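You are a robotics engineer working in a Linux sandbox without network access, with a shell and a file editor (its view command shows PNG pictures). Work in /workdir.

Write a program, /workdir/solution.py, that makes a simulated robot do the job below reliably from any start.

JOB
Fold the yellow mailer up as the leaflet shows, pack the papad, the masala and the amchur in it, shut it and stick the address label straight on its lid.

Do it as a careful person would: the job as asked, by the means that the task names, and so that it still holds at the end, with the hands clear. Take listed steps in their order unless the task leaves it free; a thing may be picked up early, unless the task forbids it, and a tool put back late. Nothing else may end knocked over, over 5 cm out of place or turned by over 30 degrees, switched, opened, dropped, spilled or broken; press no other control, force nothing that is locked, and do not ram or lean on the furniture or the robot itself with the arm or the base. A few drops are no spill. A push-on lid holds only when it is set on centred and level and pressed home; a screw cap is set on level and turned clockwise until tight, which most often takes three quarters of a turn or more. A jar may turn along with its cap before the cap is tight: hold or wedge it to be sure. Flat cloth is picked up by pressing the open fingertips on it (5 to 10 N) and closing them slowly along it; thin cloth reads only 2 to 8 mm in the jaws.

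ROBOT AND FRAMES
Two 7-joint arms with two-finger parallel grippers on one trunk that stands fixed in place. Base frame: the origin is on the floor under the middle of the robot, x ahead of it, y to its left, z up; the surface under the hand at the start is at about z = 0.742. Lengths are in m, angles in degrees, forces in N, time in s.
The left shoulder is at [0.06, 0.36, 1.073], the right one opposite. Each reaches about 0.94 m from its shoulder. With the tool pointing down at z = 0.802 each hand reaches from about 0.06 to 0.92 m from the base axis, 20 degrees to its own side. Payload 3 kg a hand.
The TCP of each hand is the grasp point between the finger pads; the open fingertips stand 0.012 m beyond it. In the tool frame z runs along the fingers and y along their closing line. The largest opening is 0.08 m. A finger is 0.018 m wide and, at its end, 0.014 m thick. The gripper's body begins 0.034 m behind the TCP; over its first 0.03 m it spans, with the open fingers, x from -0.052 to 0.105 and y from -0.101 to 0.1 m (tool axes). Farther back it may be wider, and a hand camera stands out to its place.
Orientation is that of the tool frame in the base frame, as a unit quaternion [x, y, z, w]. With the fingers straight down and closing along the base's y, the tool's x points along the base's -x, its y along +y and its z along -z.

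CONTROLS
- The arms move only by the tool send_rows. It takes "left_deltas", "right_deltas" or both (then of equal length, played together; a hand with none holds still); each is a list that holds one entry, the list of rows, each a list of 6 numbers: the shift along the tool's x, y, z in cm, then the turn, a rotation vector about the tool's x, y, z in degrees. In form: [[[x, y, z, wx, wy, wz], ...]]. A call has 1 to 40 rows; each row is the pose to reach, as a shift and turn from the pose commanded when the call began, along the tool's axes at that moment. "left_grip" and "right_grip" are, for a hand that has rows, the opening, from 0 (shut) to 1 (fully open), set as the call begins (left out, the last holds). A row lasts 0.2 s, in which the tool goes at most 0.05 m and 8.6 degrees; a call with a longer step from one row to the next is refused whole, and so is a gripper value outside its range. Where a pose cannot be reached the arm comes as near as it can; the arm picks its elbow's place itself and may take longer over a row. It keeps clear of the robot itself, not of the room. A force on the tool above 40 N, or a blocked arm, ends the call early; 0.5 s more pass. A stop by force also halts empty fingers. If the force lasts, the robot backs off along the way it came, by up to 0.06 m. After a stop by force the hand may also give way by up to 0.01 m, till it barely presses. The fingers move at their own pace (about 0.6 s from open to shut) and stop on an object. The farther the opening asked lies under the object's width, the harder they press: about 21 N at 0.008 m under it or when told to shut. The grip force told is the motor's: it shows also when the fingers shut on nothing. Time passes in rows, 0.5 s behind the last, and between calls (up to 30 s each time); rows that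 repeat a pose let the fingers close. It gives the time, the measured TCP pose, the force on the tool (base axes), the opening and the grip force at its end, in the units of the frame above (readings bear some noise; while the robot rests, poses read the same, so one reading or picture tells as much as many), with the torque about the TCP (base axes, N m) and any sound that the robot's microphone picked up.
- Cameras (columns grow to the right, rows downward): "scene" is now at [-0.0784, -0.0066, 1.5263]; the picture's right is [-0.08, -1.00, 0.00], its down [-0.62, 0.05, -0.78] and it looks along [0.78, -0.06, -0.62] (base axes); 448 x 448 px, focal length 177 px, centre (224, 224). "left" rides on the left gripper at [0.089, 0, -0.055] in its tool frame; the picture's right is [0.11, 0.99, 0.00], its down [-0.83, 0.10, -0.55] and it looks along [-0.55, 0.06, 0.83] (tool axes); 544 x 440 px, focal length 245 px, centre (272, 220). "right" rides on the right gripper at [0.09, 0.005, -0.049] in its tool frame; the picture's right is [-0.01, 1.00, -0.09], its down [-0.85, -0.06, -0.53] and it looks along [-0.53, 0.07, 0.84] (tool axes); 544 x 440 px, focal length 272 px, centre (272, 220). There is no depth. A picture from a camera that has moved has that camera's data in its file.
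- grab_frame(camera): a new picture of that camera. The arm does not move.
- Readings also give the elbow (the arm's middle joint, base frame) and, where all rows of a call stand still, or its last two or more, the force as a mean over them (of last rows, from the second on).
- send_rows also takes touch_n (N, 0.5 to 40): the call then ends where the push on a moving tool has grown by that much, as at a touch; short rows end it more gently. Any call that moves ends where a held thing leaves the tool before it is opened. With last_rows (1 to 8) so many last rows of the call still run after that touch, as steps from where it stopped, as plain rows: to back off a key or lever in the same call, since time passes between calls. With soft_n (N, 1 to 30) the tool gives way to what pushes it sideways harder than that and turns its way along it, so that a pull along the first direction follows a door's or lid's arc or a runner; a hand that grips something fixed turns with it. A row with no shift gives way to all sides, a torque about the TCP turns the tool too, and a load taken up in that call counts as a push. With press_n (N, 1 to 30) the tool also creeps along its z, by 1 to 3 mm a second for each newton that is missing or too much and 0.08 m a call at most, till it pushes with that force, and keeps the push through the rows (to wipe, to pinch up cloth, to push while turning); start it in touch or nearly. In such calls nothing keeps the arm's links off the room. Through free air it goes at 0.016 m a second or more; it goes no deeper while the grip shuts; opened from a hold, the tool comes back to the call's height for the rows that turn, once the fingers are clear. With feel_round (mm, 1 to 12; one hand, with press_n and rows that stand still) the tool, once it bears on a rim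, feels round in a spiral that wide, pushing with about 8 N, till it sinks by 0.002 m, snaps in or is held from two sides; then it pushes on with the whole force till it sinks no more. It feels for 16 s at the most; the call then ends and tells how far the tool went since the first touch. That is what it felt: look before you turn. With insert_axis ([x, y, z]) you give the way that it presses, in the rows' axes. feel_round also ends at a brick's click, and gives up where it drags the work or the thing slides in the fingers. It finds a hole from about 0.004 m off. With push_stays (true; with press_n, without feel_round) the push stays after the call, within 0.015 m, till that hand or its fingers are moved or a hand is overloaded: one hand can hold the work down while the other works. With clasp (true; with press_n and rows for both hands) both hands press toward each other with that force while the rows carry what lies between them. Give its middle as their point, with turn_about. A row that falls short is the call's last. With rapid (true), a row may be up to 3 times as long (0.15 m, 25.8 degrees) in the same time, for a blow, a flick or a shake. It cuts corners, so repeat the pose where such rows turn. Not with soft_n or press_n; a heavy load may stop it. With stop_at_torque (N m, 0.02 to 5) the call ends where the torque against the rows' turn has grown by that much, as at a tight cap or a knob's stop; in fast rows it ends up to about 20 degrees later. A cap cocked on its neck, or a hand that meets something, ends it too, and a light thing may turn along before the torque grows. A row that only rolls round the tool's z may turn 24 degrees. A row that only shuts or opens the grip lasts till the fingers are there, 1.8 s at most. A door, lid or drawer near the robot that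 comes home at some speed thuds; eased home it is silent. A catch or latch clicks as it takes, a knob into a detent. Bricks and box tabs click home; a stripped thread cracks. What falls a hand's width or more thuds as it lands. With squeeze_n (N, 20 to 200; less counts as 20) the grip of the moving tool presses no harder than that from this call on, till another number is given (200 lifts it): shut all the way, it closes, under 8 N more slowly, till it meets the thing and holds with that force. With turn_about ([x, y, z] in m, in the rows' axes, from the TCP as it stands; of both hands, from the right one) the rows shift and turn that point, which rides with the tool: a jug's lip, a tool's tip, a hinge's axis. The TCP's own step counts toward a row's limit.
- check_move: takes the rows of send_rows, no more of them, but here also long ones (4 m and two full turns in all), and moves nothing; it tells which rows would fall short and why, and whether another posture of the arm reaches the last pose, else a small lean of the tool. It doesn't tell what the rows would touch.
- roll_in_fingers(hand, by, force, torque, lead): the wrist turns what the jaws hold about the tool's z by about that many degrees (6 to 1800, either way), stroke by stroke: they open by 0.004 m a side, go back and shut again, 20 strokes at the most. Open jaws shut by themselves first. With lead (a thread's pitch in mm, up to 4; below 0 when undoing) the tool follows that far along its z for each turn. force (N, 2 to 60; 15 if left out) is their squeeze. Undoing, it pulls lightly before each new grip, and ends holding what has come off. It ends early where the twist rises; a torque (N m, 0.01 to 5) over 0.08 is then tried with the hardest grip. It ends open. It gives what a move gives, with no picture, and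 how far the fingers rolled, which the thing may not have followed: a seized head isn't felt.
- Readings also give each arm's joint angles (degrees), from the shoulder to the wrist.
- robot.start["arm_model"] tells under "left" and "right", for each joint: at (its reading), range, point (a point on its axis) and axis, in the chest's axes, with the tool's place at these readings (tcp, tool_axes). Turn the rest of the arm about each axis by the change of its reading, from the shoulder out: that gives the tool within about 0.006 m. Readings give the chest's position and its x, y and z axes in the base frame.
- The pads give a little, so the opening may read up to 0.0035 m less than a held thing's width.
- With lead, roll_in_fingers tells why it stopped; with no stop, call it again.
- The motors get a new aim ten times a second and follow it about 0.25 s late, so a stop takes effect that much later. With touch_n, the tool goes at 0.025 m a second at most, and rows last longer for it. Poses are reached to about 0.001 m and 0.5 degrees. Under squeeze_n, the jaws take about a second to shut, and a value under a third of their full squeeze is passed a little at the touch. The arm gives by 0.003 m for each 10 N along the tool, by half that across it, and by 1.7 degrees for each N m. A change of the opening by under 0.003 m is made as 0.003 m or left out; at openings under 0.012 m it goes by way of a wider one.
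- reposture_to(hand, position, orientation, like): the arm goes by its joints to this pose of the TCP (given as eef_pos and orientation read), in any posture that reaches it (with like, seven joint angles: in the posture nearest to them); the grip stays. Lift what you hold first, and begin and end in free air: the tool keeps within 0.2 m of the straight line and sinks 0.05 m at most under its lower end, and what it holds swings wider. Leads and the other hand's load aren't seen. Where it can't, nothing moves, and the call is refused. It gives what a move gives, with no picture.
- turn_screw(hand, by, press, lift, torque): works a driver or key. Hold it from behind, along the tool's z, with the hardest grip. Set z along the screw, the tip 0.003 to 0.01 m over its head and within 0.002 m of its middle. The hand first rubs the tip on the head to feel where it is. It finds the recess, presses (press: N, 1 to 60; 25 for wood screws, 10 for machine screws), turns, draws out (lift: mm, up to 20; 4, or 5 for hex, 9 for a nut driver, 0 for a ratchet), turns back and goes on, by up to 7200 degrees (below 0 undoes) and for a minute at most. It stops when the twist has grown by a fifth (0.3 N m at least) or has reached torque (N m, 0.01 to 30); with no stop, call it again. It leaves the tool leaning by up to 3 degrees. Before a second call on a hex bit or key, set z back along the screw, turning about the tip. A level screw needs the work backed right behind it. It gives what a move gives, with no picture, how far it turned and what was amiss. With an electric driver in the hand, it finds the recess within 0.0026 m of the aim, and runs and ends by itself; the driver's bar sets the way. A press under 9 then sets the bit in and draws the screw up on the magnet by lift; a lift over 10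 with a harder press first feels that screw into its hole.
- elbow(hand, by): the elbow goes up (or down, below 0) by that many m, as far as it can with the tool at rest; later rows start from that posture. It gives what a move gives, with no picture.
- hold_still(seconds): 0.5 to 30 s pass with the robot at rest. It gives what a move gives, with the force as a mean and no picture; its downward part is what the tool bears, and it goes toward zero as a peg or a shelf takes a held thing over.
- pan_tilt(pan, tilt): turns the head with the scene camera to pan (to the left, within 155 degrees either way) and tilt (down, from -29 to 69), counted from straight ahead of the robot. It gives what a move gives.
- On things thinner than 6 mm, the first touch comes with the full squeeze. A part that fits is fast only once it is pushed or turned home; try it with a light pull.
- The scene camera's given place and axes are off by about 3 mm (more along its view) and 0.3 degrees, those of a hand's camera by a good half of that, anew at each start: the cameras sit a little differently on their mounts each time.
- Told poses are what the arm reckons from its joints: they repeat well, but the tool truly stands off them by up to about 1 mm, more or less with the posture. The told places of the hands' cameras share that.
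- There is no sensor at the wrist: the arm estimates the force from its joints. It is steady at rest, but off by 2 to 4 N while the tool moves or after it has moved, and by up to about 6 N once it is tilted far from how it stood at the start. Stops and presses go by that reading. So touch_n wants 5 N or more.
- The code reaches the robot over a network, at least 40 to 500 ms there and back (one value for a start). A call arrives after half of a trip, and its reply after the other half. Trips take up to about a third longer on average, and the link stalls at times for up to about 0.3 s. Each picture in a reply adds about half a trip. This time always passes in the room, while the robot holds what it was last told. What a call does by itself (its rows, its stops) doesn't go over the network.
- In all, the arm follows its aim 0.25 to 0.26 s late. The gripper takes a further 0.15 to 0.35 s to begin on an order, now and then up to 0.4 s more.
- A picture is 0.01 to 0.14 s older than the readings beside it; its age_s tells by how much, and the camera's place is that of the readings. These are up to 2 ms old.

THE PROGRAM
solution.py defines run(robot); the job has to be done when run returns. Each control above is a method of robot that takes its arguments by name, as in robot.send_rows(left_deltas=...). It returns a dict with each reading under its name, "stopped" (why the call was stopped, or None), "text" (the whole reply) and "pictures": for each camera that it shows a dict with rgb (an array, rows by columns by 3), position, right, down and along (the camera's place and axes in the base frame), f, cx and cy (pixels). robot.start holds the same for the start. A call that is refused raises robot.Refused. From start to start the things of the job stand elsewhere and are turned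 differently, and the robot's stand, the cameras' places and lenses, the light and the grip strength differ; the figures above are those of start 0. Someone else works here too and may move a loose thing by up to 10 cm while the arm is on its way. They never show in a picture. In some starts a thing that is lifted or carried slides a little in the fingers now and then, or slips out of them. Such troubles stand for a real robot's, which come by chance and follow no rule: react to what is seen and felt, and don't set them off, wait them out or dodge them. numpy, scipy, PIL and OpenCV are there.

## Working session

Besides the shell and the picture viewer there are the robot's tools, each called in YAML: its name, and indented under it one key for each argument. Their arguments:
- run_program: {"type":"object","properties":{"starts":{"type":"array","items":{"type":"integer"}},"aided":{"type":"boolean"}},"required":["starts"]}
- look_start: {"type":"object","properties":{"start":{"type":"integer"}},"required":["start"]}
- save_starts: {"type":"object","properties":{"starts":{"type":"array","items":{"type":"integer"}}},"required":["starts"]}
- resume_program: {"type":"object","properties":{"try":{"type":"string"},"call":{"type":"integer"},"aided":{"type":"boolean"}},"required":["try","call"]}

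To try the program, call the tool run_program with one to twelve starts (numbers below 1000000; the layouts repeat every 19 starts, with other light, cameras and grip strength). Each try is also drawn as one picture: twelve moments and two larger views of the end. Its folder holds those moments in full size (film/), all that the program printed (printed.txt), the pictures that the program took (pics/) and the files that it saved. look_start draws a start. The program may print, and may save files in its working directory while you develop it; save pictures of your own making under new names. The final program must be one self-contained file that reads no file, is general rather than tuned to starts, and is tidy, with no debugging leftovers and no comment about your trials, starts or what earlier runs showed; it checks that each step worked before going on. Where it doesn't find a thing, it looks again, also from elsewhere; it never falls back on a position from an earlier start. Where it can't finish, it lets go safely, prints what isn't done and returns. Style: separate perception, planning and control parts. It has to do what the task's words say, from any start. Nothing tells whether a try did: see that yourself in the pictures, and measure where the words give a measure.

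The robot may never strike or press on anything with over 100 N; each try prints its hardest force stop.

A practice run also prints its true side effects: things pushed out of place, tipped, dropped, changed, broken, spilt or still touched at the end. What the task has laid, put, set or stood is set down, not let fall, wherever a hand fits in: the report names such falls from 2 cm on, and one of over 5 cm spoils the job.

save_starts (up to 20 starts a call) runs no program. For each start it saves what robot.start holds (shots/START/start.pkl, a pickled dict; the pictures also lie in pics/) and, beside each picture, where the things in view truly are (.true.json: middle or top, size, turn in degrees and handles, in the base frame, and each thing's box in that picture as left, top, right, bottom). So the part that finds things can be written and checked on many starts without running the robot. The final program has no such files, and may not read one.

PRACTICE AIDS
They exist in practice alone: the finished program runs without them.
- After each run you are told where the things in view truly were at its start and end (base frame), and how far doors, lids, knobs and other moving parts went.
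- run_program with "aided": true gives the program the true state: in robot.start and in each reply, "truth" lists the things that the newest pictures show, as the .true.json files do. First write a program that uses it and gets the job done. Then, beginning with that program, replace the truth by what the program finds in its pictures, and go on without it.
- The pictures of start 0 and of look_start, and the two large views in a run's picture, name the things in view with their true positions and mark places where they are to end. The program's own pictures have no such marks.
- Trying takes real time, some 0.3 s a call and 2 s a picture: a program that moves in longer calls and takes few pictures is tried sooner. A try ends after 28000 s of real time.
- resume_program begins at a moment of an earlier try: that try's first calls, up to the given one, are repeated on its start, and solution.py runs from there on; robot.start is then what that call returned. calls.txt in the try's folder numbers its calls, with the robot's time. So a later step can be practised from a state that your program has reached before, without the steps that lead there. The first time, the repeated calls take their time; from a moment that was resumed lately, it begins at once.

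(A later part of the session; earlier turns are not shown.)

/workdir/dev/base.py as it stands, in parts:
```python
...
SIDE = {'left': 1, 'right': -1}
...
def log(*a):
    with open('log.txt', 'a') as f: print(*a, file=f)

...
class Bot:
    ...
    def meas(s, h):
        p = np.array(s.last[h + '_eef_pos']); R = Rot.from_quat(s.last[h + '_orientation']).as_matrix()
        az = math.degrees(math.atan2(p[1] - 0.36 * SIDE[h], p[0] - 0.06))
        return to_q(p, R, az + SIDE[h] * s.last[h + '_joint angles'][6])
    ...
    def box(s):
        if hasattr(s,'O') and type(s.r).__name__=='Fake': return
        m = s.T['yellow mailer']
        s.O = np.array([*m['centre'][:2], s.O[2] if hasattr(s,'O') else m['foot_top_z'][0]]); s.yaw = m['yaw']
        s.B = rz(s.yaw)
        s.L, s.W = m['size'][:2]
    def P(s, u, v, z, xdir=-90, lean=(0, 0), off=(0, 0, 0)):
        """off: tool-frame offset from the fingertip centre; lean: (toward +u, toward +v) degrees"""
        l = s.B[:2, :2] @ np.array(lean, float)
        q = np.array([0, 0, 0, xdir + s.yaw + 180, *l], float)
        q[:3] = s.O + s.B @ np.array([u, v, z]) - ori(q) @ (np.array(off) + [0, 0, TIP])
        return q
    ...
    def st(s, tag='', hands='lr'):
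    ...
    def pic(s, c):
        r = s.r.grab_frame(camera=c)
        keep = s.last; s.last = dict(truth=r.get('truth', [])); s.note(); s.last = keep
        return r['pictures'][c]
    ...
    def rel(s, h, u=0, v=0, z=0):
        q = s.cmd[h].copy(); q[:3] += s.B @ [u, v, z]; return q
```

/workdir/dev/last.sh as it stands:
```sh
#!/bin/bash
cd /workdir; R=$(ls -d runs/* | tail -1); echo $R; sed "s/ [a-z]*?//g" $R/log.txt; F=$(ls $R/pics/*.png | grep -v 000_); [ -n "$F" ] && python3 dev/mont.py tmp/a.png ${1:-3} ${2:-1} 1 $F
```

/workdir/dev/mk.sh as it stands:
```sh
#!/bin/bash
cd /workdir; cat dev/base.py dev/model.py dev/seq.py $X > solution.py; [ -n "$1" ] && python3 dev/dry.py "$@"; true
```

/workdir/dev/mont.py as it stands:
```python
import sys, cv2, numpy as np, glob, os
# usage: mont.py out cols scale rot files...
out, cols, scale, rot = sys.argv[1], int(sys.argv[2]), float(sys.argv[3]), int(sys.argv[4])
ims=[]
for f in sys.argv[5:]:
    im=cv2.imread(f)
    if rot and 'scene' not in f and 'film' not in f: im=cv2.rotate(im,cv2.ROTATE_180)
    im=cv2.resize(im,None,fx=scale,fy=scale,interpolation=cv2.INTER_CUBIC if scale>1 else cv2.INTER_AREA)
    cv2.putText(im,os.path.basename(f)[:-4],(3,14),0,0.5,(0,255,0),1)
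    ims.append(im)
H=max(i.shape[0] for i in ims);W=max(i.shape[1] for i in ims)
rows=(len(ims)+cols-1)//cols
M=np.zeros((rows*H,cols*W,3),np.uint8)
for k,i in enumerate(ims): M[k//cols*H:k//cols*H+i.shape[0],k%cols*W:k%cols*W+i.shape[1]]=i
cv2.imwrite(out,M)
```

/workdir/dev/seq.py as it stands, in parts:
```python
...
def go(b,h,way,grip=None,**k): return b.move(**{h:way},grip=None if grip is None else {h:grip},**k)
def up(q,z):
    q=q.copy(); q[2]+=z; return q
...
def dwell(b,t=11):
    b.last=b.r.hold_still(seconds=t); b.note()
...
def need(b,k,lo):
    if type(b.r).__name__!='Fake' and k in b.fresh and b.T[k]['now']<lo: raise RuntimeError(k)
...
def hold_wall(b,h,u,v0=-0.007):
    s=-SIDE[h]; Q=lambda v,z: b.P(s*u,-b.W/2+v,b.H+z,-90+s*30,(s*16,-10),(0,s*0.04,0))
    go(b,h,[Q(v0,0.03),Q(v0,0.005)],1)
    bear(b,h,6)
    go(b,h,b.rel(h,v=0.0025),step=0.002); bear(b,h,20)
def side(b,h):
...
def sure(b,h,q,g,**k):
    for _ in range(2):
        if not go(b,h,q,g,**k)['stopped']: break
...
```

View /workdir/runs/049_start3/film.png

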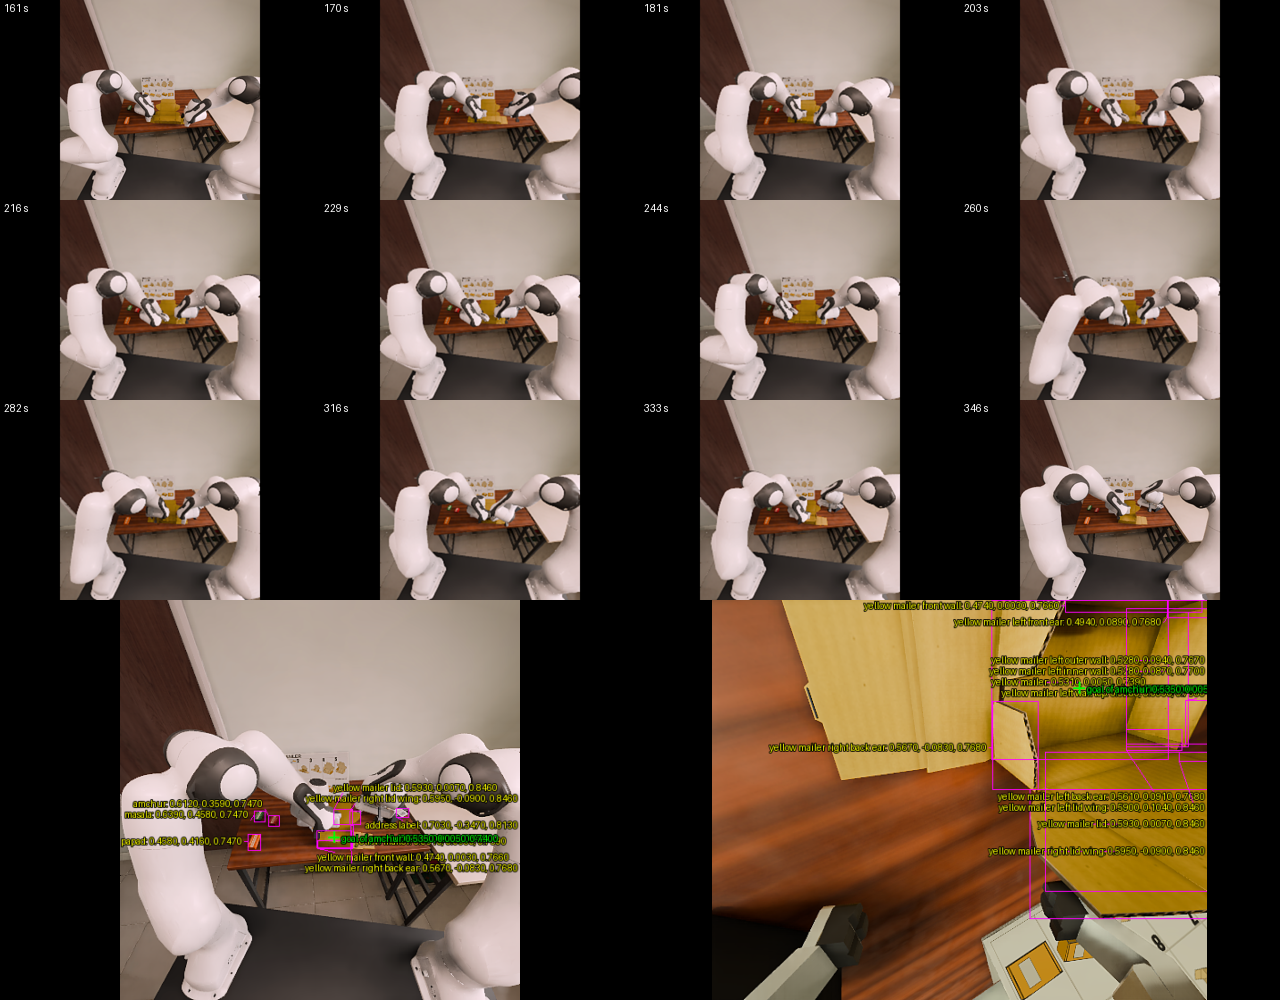

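```bash
cd /workdir && sed "s/ [a-z]*?//g" runs/044_start3/log.txt | cut -c1-170; cat dev/model.py; ls runs/044_start3; tail -32 runs/044_start3/solution.py 2>/dev/null
```

```text
[1] w0 z0.022 l0 l:-85.8,-22.3,22.7 F2.6,0.6,2.2 w9 M-1,0,1 y0 t0 | f=85 lfe=90 li=123 lo=90 lt=56 rbe=75 rfe=77
    [90.5, 56.2, 122.9] 31.9
[2] w0.0135 z0.022 l0 l:-85.9,-22.3,21.5 F-0.6,0.6,-0.7 w13 M-3,0,1 y0 t0 | f=84 lfe=90 li=124 lo=90 lt=49 rbe=76 rfe=79
    [90.5, 48.6, 124.1] 5.2
[3] w0.0135 z0.012 l0 l:-86.0,-21.3,15.7 F-2.2,-0.0,9.2 w12 M-3,0,1 y0 t0 | f=84 lfe=90 li=122 lo=90 lt=52 rbe=76 rfe=79
    [90.4, 51.8, 122.5] 4.2
[4] w0.0135 z0.012 l7 l:-89.8,-21.3,15.4 F1.8,-1.3,5.5 w12 M-4,0,1 y0 t0 | f=84 lfe=90 li=120 lo=90 lt=59 rbe=76 rfe=79
    [90.5, 59.2, 119.9] 1.2
[5] w0.0135 z0.008 l7 l:-89.8,-21.4,14.2 F1.0,-0.3,10.7 w12 M-4,0,1 y0 t0 | f=84 lfe=90 li=110 lo=90 lt=70 rbe=76 rfe=79
    [89.9, 69.7, 109.8] 1.2
  ## heard click
[6] w0.0135 z0.003 l7 l:-89.6,-20.9,12.9 F-1.5,-3.2,20.7 w13 M-4,0,1 y0 t0 | f=85 lfe=89 li=96 lo=90 lt=83 rbe=76 rfe=78
    [89.5, 83.1, 96.2] 4.5
[7] open l:-89.7,-21.0,13.0 F1.6,0.8,0.3 w48 M-6,1,1 y-1 t0 | f=87 lfe=89 li=97 lo=90 lt=82 rbe=73 rfe=76
CARD = 0.003
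TOP = 0.0066

def flat_panels(L, W, H):
    """name -> (parent, point on the hinge, outward direction, outline), all in the flat blank's (u, v)."""
    a, b = L / 2, W / 2
    lid, wing, flap, ear = W - 0.0033, H - 0.009, H - 0.0055, 0.45 * W
    e, w, f = a - 0.0033, a - 0.011, a - 0.0145
    v1, v2 = b + H, b + H + lid
    rect = lambda u, lo, hi: [(-u, lo), (u, lo), (u, hi), (-u, hi)]
    corner = [(f - 0.025 + 0.025 * c, v2 + flap - 0.025 + 0.025 * s) for c, s in map(cs, (0, 22.5, 45, 67.5, 90))]
    P = {'floor': (None, (0, 0), (1, 0), rect(a, -b, b)),
         'front': ('floor', (0, -b), (0, -1), rect(e, -v1 + 0.0015, -b)),
         'back': ('floor', (0, b), (0, 1), rect(e, b, v1)),
         'lid': ('back', (0, v1), (0, 1), rect(w, v1, v2)),
         'flap': ('lid', (0, v2), (0, 1), [(-f, v2), (f, v2)] + corner + [(-u, v) for u, v in corner[::-1]])}
    for s, n in ((1, '+'), (-1, '-')):
        m = lambda pts, t=1: [(s * u, t * v) for u, v in pts][::s * t]
        u1, u2, u3 = a + H, a + H + TOP, a + 2 * H + TOP - 0.002
        P['outer' + n] = ('floor', (s * a, 0), (s, 0), m([(a, -b - 0.0015), (u1, -b - 0.0015), (u1, b + 0.0015), (a, b + 0.0015)]))
        P['top' + n] = ('outer' + n, (s * u1, 0), (s, 0), m([(u1, 0.003 - b), (u2, 0.003 - b), (u2, b - 0.003), (u1, b - 0.003)]))
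        P['inner' + n] = ('top' + n, (s * u2, 0), (s, 0), m([(u2, 0.003 - b), (u3, 0.006 - b), (u3, b - 0.006), (u2, b - 0.003)]))
        shape = [(e, b + 0.002), (e + ear - 0.004, b + 0.0025), (e + ear, b + 0.0065), (e + ear, b + 0.69 * H), (e + 0.47 * ear, v1 - 0.004), (e, v1 - 0.003)]
        P['front ear' + n] = ('front', (s * e, 0), (s, 0), m(shape, -1))
        P['back ear' + n] = ('back', (s * e, 0), (s, 0), m(shape))
        curve = [(0, 0.003), (0.2, 0.005), (0.45, 0.012), (0.7, 0.023), (0.88, 0.034), (1, 0.045)]
        P['wing' + n] = ('lid', (s * w, 0), (s, 0), m([(w + k * wing, v1 + d) for k, d in curve] + [(w + wing, v2 - 0.0075 - wing / 3), (w, v2 - 0.0075)]))
    return P

def folded_panels(L, W, H, angles):
    """name -> (outline in the box's frame, normal of the inner face), with the hinges at these angles."""
    out, place = {}, {None: (np.eye(3), np.zeros(3))}
    for name, (parent, at, away, outline) in flat_panels(L, W, H).items():
        R, t = place[parent]
        at = np.array([*at, CARD / 2])
        turn = Rot.from_rotvec(math.radians(angles.get(name, 0)) * np.array([away[1], -away[0], 0.])).as_matrix()
        R, t = R @ turn, t + R @ (at - turn @ at)
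        place[name] = R, t
        out[name] = (np.c_[outline, np.full(len(outline), CARD / 2)] @ R.T + t, R[:, 2])
    return out
calls.txt
film
film.png
log.txt
printed.txt
raw.jsonl
solution.py
    go(b,h,[S(*x) for x in line((45,62,k,0,10),(90,62,k,0,10))]); b.st('lo90',h[0])
    go(b,h,[S(*x) for x in line((90,62,k,0,10),(90,90,0.011,0,0))]); b.st('be90',h[0])
    go(b,h,[S(*x) for x in line((90,90,0.011,0,0),(90,115,0.007,0,0))]); b.st('be115',h[0])
    go(b,h,[S(*x) for x in line((90,115,0.007,0,0),(90,140,-0.002,0,0))]); b.st('be140',h[0]); b.pic(h)
    for w,z in ((0.028,0.032),(0.016,0.033),(0,0.033)):
        go(b,h,b.P(s*(a0+0.0025-max(w,0.0116)/2),-0.022,H-z),w/0.08,step=0.002,hold=2); b.st(f'w{w}',h[0])
    b.pic(h)
    go(b,h,b.cmd[h],0.4); b.st('open',h[0])
def run(robot):
    b = Bot(robot); b.box(); b.H=0.056; b.O[2]=0.7377; P=b.P
    b.move(left=park('left'),right=park('right'))
    drag(b,0.51,0.03,-50); go(b,'right',park('right'))
    b.A['front']=None; front(b); b.A.update(front=82,back=None); back(b); b.A.update(back=82,lid=4)
    go(b,'left',b.P(-0.2,0,0.1))
    drag(b,0.55,0.0,-92,0.175,0)
    go(b,'left',P(-0.2,-0.01,0.08)); go(b,'right',P(0.24,-0.03,0.08))
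    hold_floor(b,'left'); b.box()
    ears(b,'right'); hold_panel(b,'right'); unhold(b,'left',0.07); go(b,'left',P(-0.24,-0.01,0.08)); b.box()
    ears(b,'left'); sides(b)
def sides(b):
    unhold(b,'right',0.1); b.box(); hold_wall(b,'right'); b.box(); b.A.update({'outer-':None,'front':90})
    side(b,'left')
def run(robot):
    b = Bot(robot); b.box(); b.H=0.056; b.O[2]=0.7377; P=b.P; h='left'; s=-1; a0=b.L/2
    b.A={'front':85,'back':78,'lid':4,'back ear+':77,'front ear+':79,'outer-':None}
    for w,z,du,l in ((0,0.022,0,0),(0.0135,0.022,0,0),(0.0135,0.012,0,0),(0.0135,0.012,0,7),(0.0135,0.008,0,7),(0.0135,0.003,0,7),(0.0135,0.012,0,7),(0.0135,0.012,0,10),(0.0135,0.003,0,10)):
        q=b.P(s*(a0-0.0028-du),-0.022,z+0.047,-90,(-s*l,0),(0,0,-0.047))
        for _ in range(2):
            if not go(b,h,q,w/0.08,step=0.002,turn=2,hold=3)['stopped']: break
        b.st(f'w{w} z{z} l{l}',h[0]); log('   ',[b.T['left '+k]['now'] for k in ('outer wall','wall top','inner wall')],b.last['left_finger_force'])
        if 'heard' in b.last: break
    go(b,h,b.cmd[h],0.6,hold=2); b.st('open',h[0])
```

```bash
cd /workdir && cat > dev/x.py <<'EOF'
def lock(b,h,a0):
    s=-SIDE[h]; H=b.H
    Q=lambda z,l,u: b.P(u,-0.022,H+z,-90,(-s*l,0),(0,0,-0.047))
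    sure(b,h,Q(0.013,0,s*(a0-0.0033)),0,step=0.002,hold=3); b.st('pinch',h[0])
    u=(b.B.T@(b.meas(h)[:3]-b.O))[0]
    sure(b,h,Q(0.013,0,u),0.17,hold=2)
    sure(b,h,[Q(0.003,0,u),Q(0.003,7,u)],None,step=0.002,turn=2); b.st('lean',h[0])
    for l in (7,7,7,7,9,7,9,11):
        sure(b,h,Q(-0.009,l,u),None,step=0.002,hold=15); b.st('press',h[0])
        if 'heard' in b.last or type(b.r).__name__=='Fake': break
    dwell(b,5); b.st('more',h[0])
    sure(b,h,Q(0.006,0,u),0.45); go(b,h,Q(0.075,0,u)); b.st('free',h[0])
def run(robot):
    b = Bot(robot); b.box(); b.H=0.056; b.O[2]=0.7377; P=b.P
    b.cmd['right'][2]-=0.005
    lock(b,'left',b.L/2); need(b,'left wall top',75)
    b.A.update(front=85,back=85,lid=4); b.A.update({k+'-':90 for k in ('outer','top','inner','front ear','back ear')})
    go(b,'right',[up(b.cmd['right'],0.035),b.P(0.24,-0.022,0.1)])
    b.box(); hold_wall(b,'left',b.L/2-0.028,-0.004); b.box(); b.A.update({'outer+':None})
    a0=side(b,'right'); need(b,'right outer wall',80)
    lock(b,'right',a0)
    go(b,'left',[up(b.cmd['left'],0.035),b.P(-0.24,-0.022,0.1)])
    b.pic('left'); b.pic('right')
EOF
X=dev/x.py dev/mk.sh
```

```text
(no output)
```

resume_program:
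  try: "runs/049_start3"
  call: 106
  aided: true

```text
start 3: the program crashed; ended at 369 s after 16 calls; force stops 3, the hardest at 48 N; side effects: parcel front is still touched; parcel left side is still touched; parcel left inner is still touched; picture: runs/050_start3/film.png
truly, at the start (base frame, m): yellow mailer middle [0.543, 0.049, 0.739], turned -89.0 degrees; papad middle [0.458, 0.416, 0.747], turned 4.0 degrees; yellow mailer inside top [0.547, 0.049, 0.74], turned -89.0 degrees; masala middle [0.639, 0.458, 0.747], turned 0.0 degrees; amchur middle [0.612, 0.359, 0.747], turned 178.0 degrees; address label middle [0.703, -0.347, 0.813], turned -51.0 degrees; yellow mailer right inner wall middle [0.546, -0.129, 0.739], turned to -0.0 degrees (shut 90.0, open 0.0); yellow mailer right wall top middle [0.546, -0.098, 0.739], turned to -0.0 degrees (shut 90.0, open 0.0); yellow mailer right outer wall middle [0.545, -0.067, 0.739], turned to -0.0 degrees (shut 90.0, open 0.0); yellow mailer right back ear middle [0.624, -0.058, 0.739], turned to 0.0 degrees (shut 90.0, open 0.0); yellow mailer right front ear middle [0.466, -0.06, 0.739], turned to -0.0 degrees (shut 90.0, open 0.0); yellow mailer right lid wing middle [0.705, -0.046, 0.739], turned to 0.0 degrees (shut 90.0, open 0.0); yellow mailer back wall middle [0.624, 0.05, 0.739], turned to -0.0 degrees (shut 90.0, open 0.0); yellow mailer front wall middle [0.463, 0.048, 0.739], turned to 0.0 degrees (shut 90.0, open 0.0); yellow mailer lid middle [0.703, 0.052, 0.739], turned to -0.0 degrees (shut 90.0, open 0.0); label feeder middle [0.738, -0.319, 0.775], turned -51.0 degrees
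truly, at the end (base frame, m): yellow mailer middle [0.542, 0.022, 0.763], turned -86.0 degrees; papad middle [0.458, 0.416, 0.747], turned 4.0 degrees; yellow mailer inside top [0.546, 0.021, 0.765], turned -86.0 degrees; masala middle [0.639, 0.458, 0.747], turned 0.0 degrees; amchur middle [0.612, 0.359, 0.747], turned 178.0 degrees; address label middle [0.703, -0.347, 0.813], turned -51.0 degrees; yellow mailer left wall top middle [0.531, 0.098, 0.84], turned to 43.1 degrees (shut 90.0, open 0.0); yellow mailer left front ear middle [0.498, 0.096, 0.809], turned to 87.9 degrees (shut 90.0, open 0.0); yellow mailer left inner wall middle [0.533, 0.074, 0.825], turned to 78.4 degrees (shut 90.0, open 0.0); yellow mailer left outer wall middle [0.533, 0.104, 0.81], turned to 84.3 degrees (shut 90.0, open 0.0); yellow mailer right front ear middle [0.511, -0.073, 0.77], turned to 82.3 degrees (shut 90.0, open 0.0); yellow mailer left back ear middle [0.567, 0.1, 0.813], turned to 88.2 degrees (shut 90.0, open 0.0); yellow mailer right outer wall middle [0.55, -0.092, 0.743], turned to 12.8 degrees (shut 90.0, open 0.0); yellow mailer right wall top middle [0.552, -0.123, 0.743], turned to -0.1 degrees (shut 90.0, open 0.0); yellow mailer right back ear middle [0.581, -0.07, 0.775], turned to 79.9 degrees (shut 90.0, open 0.0); yellow mailer front wall middle [0.482, 0.012, 0.784], turned to 78.8 degrees (shut 90.0, open 0.0)
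truly, parts that move: yellow mailer right inner wall turns from 90 (shut) to 0 (open) degrees: -0 at the start, -0 to 0.2 on the way, 0.1 at the end; yellow mailer right wall top turns from 90 (shut) to 0 (open) degrees: -0 at the start, -0.2 to -0 on the way, -0.1 at the end; yellow mailer right outer wall turns from 90 (shut) to 0 (open) degrees: -0 at the start, -0 to 12.8 on the way, 12.8 at the end; yellow mailer right back ear turns from 90 (shut) to 0 (open) degrees: 0 at the start, -1.2 to 136.3 on the way, 79.9 at the end; yellow mailer right front ear turns from 90 (shut) to 0 (open) degrees: -0 at the start, -1.1 to 139.9 on the way, 82.3 at the end; yellow mailer right lid wing turns from 90 (shut) to 0 (open) degrees: 0 at the start, 0 to 0 on the way, 0 at the end; yellow mailer back wall turns from 90 (shut) to 0 (open) degrees: -0 at the start, -0 to 86.2 on the way, 81.5 at the end; yellow mailer front wall turns from 90 (shut) to 0 (open) degrees: 0 at the start, 0 to 86.5 on the way, 78.8 at the end
Traceback (most recent call last):
  File "solution.py", line 378, in run
    lock(b,'left',b.L/2); need(b,'left wall top',75)
                          ~~~~^^^^^^^^^^^^^^^^^^^^^^
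  File "solution.py", line 254, in need
    if type(b.r).__name__!='Fake' and k in b.fresh and b.T[k]['now']<lo: raise RuntimeError(k)
                                                                         ^^^^^^^^^^^^^^^^^^^^^
RuntimeError: left wall top
```

```bash
cd /workdir && dev/last.sh 2 1
```

```text
runs/050_start3
[1] pinch l:-84.4,-23.4,23.4 F1.6,-2.1,9.7 w9 M0,1,1 y0 t0 | b=79 f=82 lbe=90 lfe=90 li=123 lo=90 lt=57 rbe=80 rfe=82
[3] lean l:-87.3,-21.9,15.6 F6.0,-2.9,8.9 w14 M0,1,1 y0 t0 | b=80 f=81 lbe=90 lfe=90 li=121 lo=90 lt=58 rbe=80 rfe=82
STOP in row 8 (left hand): the force on the tool passed its limit at 41 N (the readings are from after the stop); the commanded pose is now the mea
STOP in row 13 (left hand): the force on the tool passed its limit at 48 N (the readings are from after the stop); the commanded pose is now the me
[5] press l:-89.3,-19.2,14.5 F0.9,-2.2,5.9 w11 M-4,3,1 y0 t0 | b=81 f=81 lbe=90 lfe=90 li=114 lo=90 lt=66 rbe=80 rfe=82
[6] press l:-87.7,-19.3,14.1 F-3.6,-3.6,36.0 w14 M-4,3,1 y0 t0 | b=82 f=82 lbe=90 lfe=90 li=108 lo=90 lt=70 rbe=80 rfe=82
[7] press l:-87.7,-19.2,14.1 F-3.3,-3.5,35.9 w14 M-4,3,1 y0 t0 | b=82 f=82 lbe=90 lfe=90 li=107 lo=90 lt=70 rbe=80 rfe=82
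[8] press l:-87.6,-19.2,14.1 F-3.1,-3.3,35.9 w14 M-4,3,1 y0 t0 | b=82 f=82 lbe=90 lfe=90 li=107 lo=90 lt=70 rbe=80 rfe=82
[9] press l:-88.4,-19.2,14.1 F-0.6,-3.6,35.5 w15 M-4,3,1 y0 t0 | b=82 f=82 lbe=91 lfe=91 li=108 lo=91 lt=69 rbe=80 rfe=82
[10] press l:-87.3,-19.1,14.1 F-1.7,-2.4,35.7 w14 M-4,4,1 y0 t0 | b=82 f=82 lbe=91 lfe=91 li=107 lo=91 lt=70 rbe=80 rfe=82
[11] press l:-88.1,-19.1,14.0 F-2.1,-5.0,35.7 w15 M-4,4,1 y0 t0 | b=82 f=82 lbe=91 lfe=91 li=108 lo=91 lt=69 rbe=80 rfe=82
[12] press l:-88.4,-19.0,14.0 F1.6,-3.5,33.6 w15 M-4,4,1 y0 t0 | b=82 f=82 lbe=91 lfe=91 li=108 lo=91 lt=69 rbe=80 rfe=82
[13] more l:-88.6,-19.0,14.0 F1.7,-3.4,33.5 w15 M-4,4,1 y0 t0 | b=82 f=82 lbe=91 lfe=91 li=108 lo=91 lt=69 rbe=80 rfe=82
STOP in row 2 (left hand): the force on the tool passed its limit at 40 N (the readings are from after the stop); the commanded pose is now the mea
[16] free l:-84.5,-22.6,83.0 F-2.0,1.7,-1.0 w36 M-20,8,25 y0 t14 | f=79 lbe=88 lfe=88 li=78 lo=84 lt=43 rbe=80 rfe=82 ro=13ls: cannot access 'runs/050_start3/pics/*.png': No such file or directory
```

```bash
cd /workdir && python3 - <<'EOF'
import json
for r,a in (('049',58),('050',0)):
  for i,l in enumerate(open(f'runs/{r}_start3/raw.jsonl')):
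    if i<a: continue
    d=json.loads(l); T={t['name'].replace('yellow mailer ',''):t.get('now') for t in d.get('truth',[])}
    import math
    try:
        lo,lt,li=[T['left '+k] for k in('outer wall','wall top','inner wall')]
        R=math.radians; u=56*math.cos(R(lo))+6.6*math.cos(R(lo+lt))+57*math.cos(R(lo+lt+li))
        print(r,i,d['left_gripper_width'],d['left_finger_force'],d['left_ft_torque'],lo,lt,li,round(u,2),T.get('back wall'),T.get('front wall'))
    except Exception as e: pass
EOF
```

```text
049 58 0.0284 0.9 [0.0, -0.05, -0.05] 90.4 22.2 129.2 -29.86 78.5 82.3
049 59 0.0278 2.1 [0.13, -0.2, 0.01] 90.4 20.8 128.9 -31.19 78.6 82.3
049 60 0.0281 2.4 [0.12, -0.19, -0.04] 90.4 21.0 129.4 -30.61 78.6 82.3
049 61 0.0087 43.6 [0.1, 0.13, -0.15] 90.5 56.2 123.0 -6.3 79.0 82.4
049 62 0.0133 4.5 [0.0, 0.12, -0.05] 90.4 52.3 121.7 -11.2 79.3 82.4
049 63 0.013 3.9 [-0.08, -0.13, -0.04] 90.5 57.1 120.7 -7.75 79.6 82.4
049 64 0.013 3.8 [0.1, -0.18, -0.12] 90.3 60.1 118.2 -7.42 80.0 82.4
049 65 0.0125 1.8 [-0.05, -0.09, 0.02] 90.4 61.5 118.1 -6.21 80.6 82.4
049 66 0.0133 4.8 [-0.09, -0.44, -0.17] 90.4 67.0 112.4 -6.68 81.0 82.4
049 67 0.013 3.9 [-0.04, -0.15, -0.05] 90.4 66.9 113.0 -6.18 82.0 82.4
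049 68 0.0136 5.9 [0.32, -0.25, -0.3] 89.9 77.5 102.7 -6.24 82.3 82.5
049 69 0.0357 0.1 [0.14, -0.17, 0.05] 89.8 70.5 108.3 -7.41 83.2 82.5
049 70 0.0357 0.0 [0.12, 0.05, 0.1] 89.8 70.2 108.7 -7.3 83.2 82.5
050 0 0.0284 0.7 [0.0, -0.05, -0.05] 90.4 22.2 129.2 -29.86 78.5 82.3
050 1 0.0087 42.8 [0.33, 0.5, -0.17] 90.5 56.7 122.6 -6.24 78.9 82.0
050 2 0.0139 1.8 [0.01, 0.12, -0.02] 90.4 53.3 120.9 -11.07 79.2 81.3
050 3 0.0145 2.5 [0.03, -0.5, 0.01] 90.5 57.8 121.4 -6.4 79.6 81.3
050 4 0.0142 1.0 [0.09, -0.26, -0.11] 90.3 59.4 116.4 -9.87 80.3 80.6
050 5 0.0107 43.1 [-0.02, -0.33, -0.05] 90.1 65.5 114.3 -6.21 80.9 80.9
050 6 0.0142 0.0 [-0.11, 0.05, 0.01] 90.5 69.9 107.5 -8.79 81.7 81.7
050 7 0.0142 0.1 [-0.11, 0.06, 0.04] 90.5 70.0 107.2 -9.0 81.7 81.7
050 8 0.0142 0.1 [-0.11, 0.06, 0.01] 90.5 70.0 107.0 -9.2 81.8 81.8
050 9 0.0148 2.9 [-0.35, 0.19, 0.1] 90.7 69.3 107.8 -9.07 81.8 81.7
050 10 0.0142 0.0 [-0.03, 0.12, 0.26] 90.6 69.9 107.1 -9.19 81.8 81.8
050 11 0.0148 2.8 [-0.27, -0.05, 0.03] 90.7 69.3 107.7 -9.17 81.8 81.8
050 12 0.0151 4.6 [-0.35, -0.15, -0.08] 90.7 69.3 107.7 -9.17 81.8 81.8
050 13 0.0151 3.3 [-0.32, -0.15, -0.08] 90.6 69.3 107.8 -9.07 81.8 81.8
050 14 0.0345 0.0 [0.07, 0.04, -0.05] 89.7 64.9 96.5 -24.13 81.7 81.8
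050 15 0.0357 0.3 [0.09, 0.17, 0.06] 88.3 61.9 95.2 -27.79 81.5 81.8
050 16 0.0357 0.5 [-0.12, 0.15, 0.02] 84.3 43.1 78.5 -49.72 None 78.8
```

```bash
cd /workdir && python3 - <<'EOF'
s=open('dev/x.py').read()
new='''def lock(b,h,a0):
    s=-SIDE[h]; H=b.H
    Q=lambda z,l,u: b.P(u,-0.022,H+z,-90,(-s*l,0),(0,0,-0.047))
    sure(b,h,Q(0.013,0,s*(a0-0.0033)),0,step=0.002,hold=3); b.st('pinch',h[0])
    u=(b.B.T@(b.meas(h)[:3]-b.O))[0]
    sure(b,h,Q(0.013,0,u),0.16,hold=2)
    sure(b,h,[Q(0.004,0,u)],None,step=0.002)
    for l in (10,12,10,12,13,12):
        sure(b,h,Q(0.005,l,u),None,step=0.003,turn=2); b.st('lean',h[0])
        sure(b,h,Q(-0.0065,l,u),None,step=0.002,hold=4); b.st('press',h[0]); log(b.last[h+'_finger_force'])
        if 'heard' in b.last or type(b.r).__name__=='Fake': break
    else: raise RuntimeError('lock')
    sure(b,h,Q(0.006,0,u),0.45); go(b,h,Q(0.075,0,u)); b.st('free',h[0])
'''
s=new+s[s.index('def run'):]
s=s.replace("    lock(b,'left'","    go(b,'right',b.rel('right',v=0.005),step=0.002); lock(b,'left'")
s=s.replace("    b.cmd['right'][2]-=0.005\n","")
open('dev/x.py','w').write(s)
EOF
X=dev/x.py dev/mk.sh
```

```text
(no output)
```

resume_program:
  try: "runs/049_start3"
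  call: 106
  aided: true

```text
start 3: the program ran to its end; ended at 388 s after 38 calls; force stops 0; side effects: none; picture: runs/051_start3/film.png
truly, at the start (base frame, m): yellow mailer middle [0.543, 0.049, 0.739], turned -89.0 degrees; papad middle [0.458, 0.416, 0.747], turned 4.0 degrees; yellow mailer inside top [0.547, 0.049, 0.74], turned -89.0 degrees; masala middle [0.639, 0.458, 0.747], turned 0.0 degrees; amchur middle [0.612, 0.359, 0.747], turned 178.0 degrees; address label middle [0.703, -0.347, 0.813], turned -51.0 degrees; yellow mailer right inner wall middle [0.546, -0.129, 0.739], turned to -0.0 degrees (shut 90.0, open 0.0); yellow mailer right wall top middle [0.546, -0.098, 0.739], turned to -0.0 degrees (shut 90.0, open 0.0); yellow mailer right outer wall middle [0.545, -0.067, 0.739], turned to -0.0 degrees (shut 90.0, open 0.0); yellow mailer right back ear middle [0.624, -0.058, 0.739], turned to 0.0 degrees (shut 90.0, open 0.0); yellow mailer right front ear middle [0.466, -0.06, 0.739], turned to -0.0 degrees (shut 90.0, open 0.0); yellow mailer right lid wing middle [0.705, -0.046, 0.739], turned to 0.0 degrees (shut 90.0, open 0.0); yellow mailer back wall middle [0.624, 0.05, 0.739], turned to -0.0 degrees (shut 90.0, open 0.0); yellow mailer front wall middle [0.463, 0.048, 0.739], turned to 0.0 degrees (shut 90.0, open 0.0); yellow mailer lid middle [0.703, 0.052, 0.739], turned to -0.0 degrees (shut 90.0, open 0.0); label feeder middle [0.738, -0.319, 0.775], turned -51.0 degrees
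truly, at the end (base frame, m): yellow mailer middle [0.535, 0.003, 0.739], turned -85.0 degrees; papad middle [0.458, 0.416, 0.747], turned 4.0 degrees; yellow mailer inside top [0.54, 0.003, 0.74], turned -85.0 degrees; masala middle [0.639, 0.458, 0.747], turned 0.0 degrees; amchur middle [0.612, 0.359, 0.747], turned 178.0 degrees; address label middle [0.703, -0.347, 0.813], turned -51.0 degrees; yellow mailer right wall top middle [0.542, -0.083, 0.794], turned to 93.6 degrees (shut 90.0, open 0.0); yellow mailer right front ear middle [0.513, -0.085, 0.765], turned to 89.5 degrees (shut 90.0, open 0.0); yellow mailer right inner wall middle [0.542, -0.079, 0.767], turned to 85.7 degrees (shut 90.0, open 0.0); yellow mailer right outer wall middle [0.542, -0.086, 0.767], turned to 89.5 degrees (shut 90.0, open 0.0); yellow mailer right lid wing middle [0.595, -0.09, 0.846], turned to 0.0 degrees (shut 90.0, open 0.0); yellow mailer front wall middle [0.483, -0.002, 0.766], turned to 90.8 degrees (shut 90.0, open 0.0); yellow mailer lid middle [0.587, 0.007, 0.846], turned to 2.4 degrees (shut 90.0, open 0.0); yellow mailer back wall middle [0.588, 0.007, 0.767], turned to 89.3 degrees (shut 90.0, open 0.0); yellow mailer tuck flap middle [0.585, 0.007, 0.921], turned to -0.0 degrees (shut 90.0, open 0.0); yellow mailer left lid wing middle [0.58, 0.104, 0.846], turned to -1.4 degrees (shut 90.0, open 0.0)
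truly, parts that move: yellow mailer right inner wall turns from 90 (shut) to 0 (open) degrees: -0 at the start, -0 to 132 on the way, 85.7 at the end; yellow mailer right wall top turns from 90 (shut) to 0 (open) degrees: -0 at the start, -0.2 to 94.9 on the way, 93.6 at the end; yellow mailer right outer wall turns from 90 (shut) to 0 (open) degrees: -0 at the start, -0 to 90.5 on the way, 89.5 at the end; yellow mailer right back ear turns from 90 (shut) to 0 (open) degrees: 0 at the start, 0 to 90.1 on the way, 89.4 at the end; yellow mailer right front ear turns from 90 (shut) to 0 (open) degrees: -0 at the start, -0 to 90.2 on the way, 89.5 at the end; yellow mailer right lid wing turns from 90 (shut) to 0 (open) degrees: 0 at the start, 0 to 0 on the way, 0 at the end; yellow mailer back wall turns from 90 (shut) to 0 (open) degrees: -0 at the start, -0 to 89.3 on the way, 89.3 at the end; yellow mailer front wall turns from 90 (shut) to 0 (open) degrees: 0 at the start, 0 to 91.4 on the way, 90.8 at the end
```

```bash
cd /workdir && dev/last.sh 2 1
```

```text
runs/051_start3
[2] pinch l:-84.4,-24.0,22.9 F1.9,-4.2,7.0 w9 M0,0,1 y0 t0 | f=87 lfe=90 li=123 lo=90 lt=56 rbe=80 rfe=82
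[5] lean l:-89.0,-22.4,15.7 F6.7,-0.7,2.4 w13 M-2,0,1 y0 t0 | f=87 lfe=90 li=121 lo=90 lt=58 rbe=80 rfe=82
[6] press l:-88.7,-21.8,14.6 F1.2,-8.0,28.7 w13 M-2,0,1 y0 t0 | f=86 lfe=90 li=115 lo=90 lt=65 rbe=80 rfe=82
0.5
[7] lean l:-90.7,-22.7,14.7 F7.0,-1.1,1.4 w14 M-4,0,1 y1 t0 | f=86 lfe=90 li=114 lo=90 lt=65 rbe=80 rfe=82
[8] press l:-90.1,-22.4,14.1 F0.8,-7.6,27.3 w13 M-4,0,1 y1 t0 | f=85 lfe=90 li=108 lo=90 lt=72 rbe=80 rfe=82
1.4
[9] lean l:-90.2,-22.6,14.5 F4.8,-0.5,2.5 w13 M-4,0,1 y1 t0 | f=85 lfe=90 li=110 lo=90 lt=70 rbe=80 rfe=82
  ## heard click
[10] press l:-89.7,-22.1,13.2 F0.1,-7.8,25.4 w13 M-4,0,1 y1 t0 | f=86 lfe=90 li=100 lo=90 lt=80 rbe=80 rfe=82
2.6
[12] free l:-83.9,-21.8,83.1 F0.8,1.2,0.4 w36 M-4,0,2 y1 t1 | lfe=89 li=96 lo=90 lt=84 rbe=80 rfe=82
[15] bear l:-93.9,-36.4,51.1 F0.8,1.0,2.3 w80 M0,0,1 y0 t0 | b=88 f=88 lfe=89 li=96 lo=90 lt=84 l=2
[16] bear l:-93.8,-35.8,50.1 F1.7,-0.1,6.6 w80 M0,0,1 y0 t0 | b=88 f=88 lfe=89 li=96 lo=90 lt=84 l=2
[18] bear l:-93.6,-32.8,49.7 F-3.2,-1.1,15.2 w80 M0,0,1 y0 t0 | b=88 f=91 lfe=90 li=96 lo=90 lt=84 l=2
[19] bear l:-93.5,-32.4,49.6 F-4.3,-2.6,19.8 w80 M0,0,1 y0 t0 | b=88 f=91 lfe=90 li=96 lo=90 lt=84 l=2
[20] touch r:249.2,-22.9,0.3 F3.6,-5.7,14.7 w44 M0,0,1 y0 t0 | b=88 f=91 lfe=90 li=96 lo=90 lt=84
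[21] edge -1.3 r:242.5,-22.6,0.5 F8.8,-2.1,10.2 w43 M0,0,1 y0 t0 | b=88 f=91 lfe=90 li=96 lo=90 lt=84
[22] p78 l:-93.5,-32.3,49.5 F-1.8,-1.1,20.0 w80 r:196.5,-23.1,31.9 F1.9,-1.1,4.1 w44 M0,0,1 y0 t0 | f=91 lfe=90 li=96 lo=90 lt=84 rfe=82 ri=52 ro=4 rt=18
[23] lo45 r:145.4,-22.9,70.8 F1.3,-0.5,3.5 w44 M0,0,1 y0 t0 | lfe=90 li=96 lo=90 lt=84 rbe=84 rfe=87 ri=55 ro=48 rt=19
[24] lo90 r:82.9,-22.5,64.5 F2.5,1.8,6.2 w44 M0,0,1 y0 t0 | lfe=90 li=96 lo=90 lt=84 rbe=90 rfe=90 ri=60 ro=90 rt=22
[25] be90 r:78.9,-23.0,58.9 F0.6,-1.2,4.1 w44 M0,0,1 y0 t0 | lfe=90 li=96 lo=90 lt=84 rbe=90 rfe=90 ri=72 ro=90 rt=28
[26] be115 r:76.1,-22.2,44.3 F0.3,-0.3,3.4 w44 M0,0,1 y0 t0 | f=91 lfe=90 li=96 lo=90 lt=84 rbe=90 rfe=90 ri=94 ro=90 rt=29
[27] be140 r:78.4,-22.5,23.4 F1.1,0.6,3.0 w44 M0,0,1 y0 t0 | f=91 lfe=90 li=96 lo=90 lt=84 rbe=89 rfe=89 ri=119 ro=88 rt=27
[28] w28 r:79.5,-22.6,19.3 F1.0,1.8,4.4 w28 M0,0,1 y0 t0 | f=91 lfe=90 li=96 lo=90 lt=84 rbe=90 rfe=90 ri=132 ro=90 rt=25
[29] pinch r:85.6,-22.7,17.4 F-5.7,1.9,2.3 w9 M0,0,1 y0 t0 | f=91 lfe=90 li=96 lo=90 lt=84 rbe=90 rfe=90 ri=123 ro=90 rt=57
[32] lean r:89.5,-21.7,13.2 F-8.9,-0.6,5.7 w14 M2,1,1 y0 t0 | f=91 lfe=90 li=96 lo=90 lt=84 rbe=90 rfe=90 ri=105 ro=90 rt=76
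  ## heard click
[33] press r:89.2,-21.4,11.0 F-7.0,-5.7,29.2 w13 M2,1,1 y0 t0 | f=91 lfe=90 li=96 lo=90 lt=84 rbe=90 rfe=90 ri=86 ro=90 rt=95
1.9
[35] free r:85.4,-22.9,79.4 F1.0,-1.3,0.9 w36 M2,1,1 y0 t0 | lfe=90 li=96 lo=90 lt=84 rbe=89 rfe=90 ri=86 ro=90 rt=94
```

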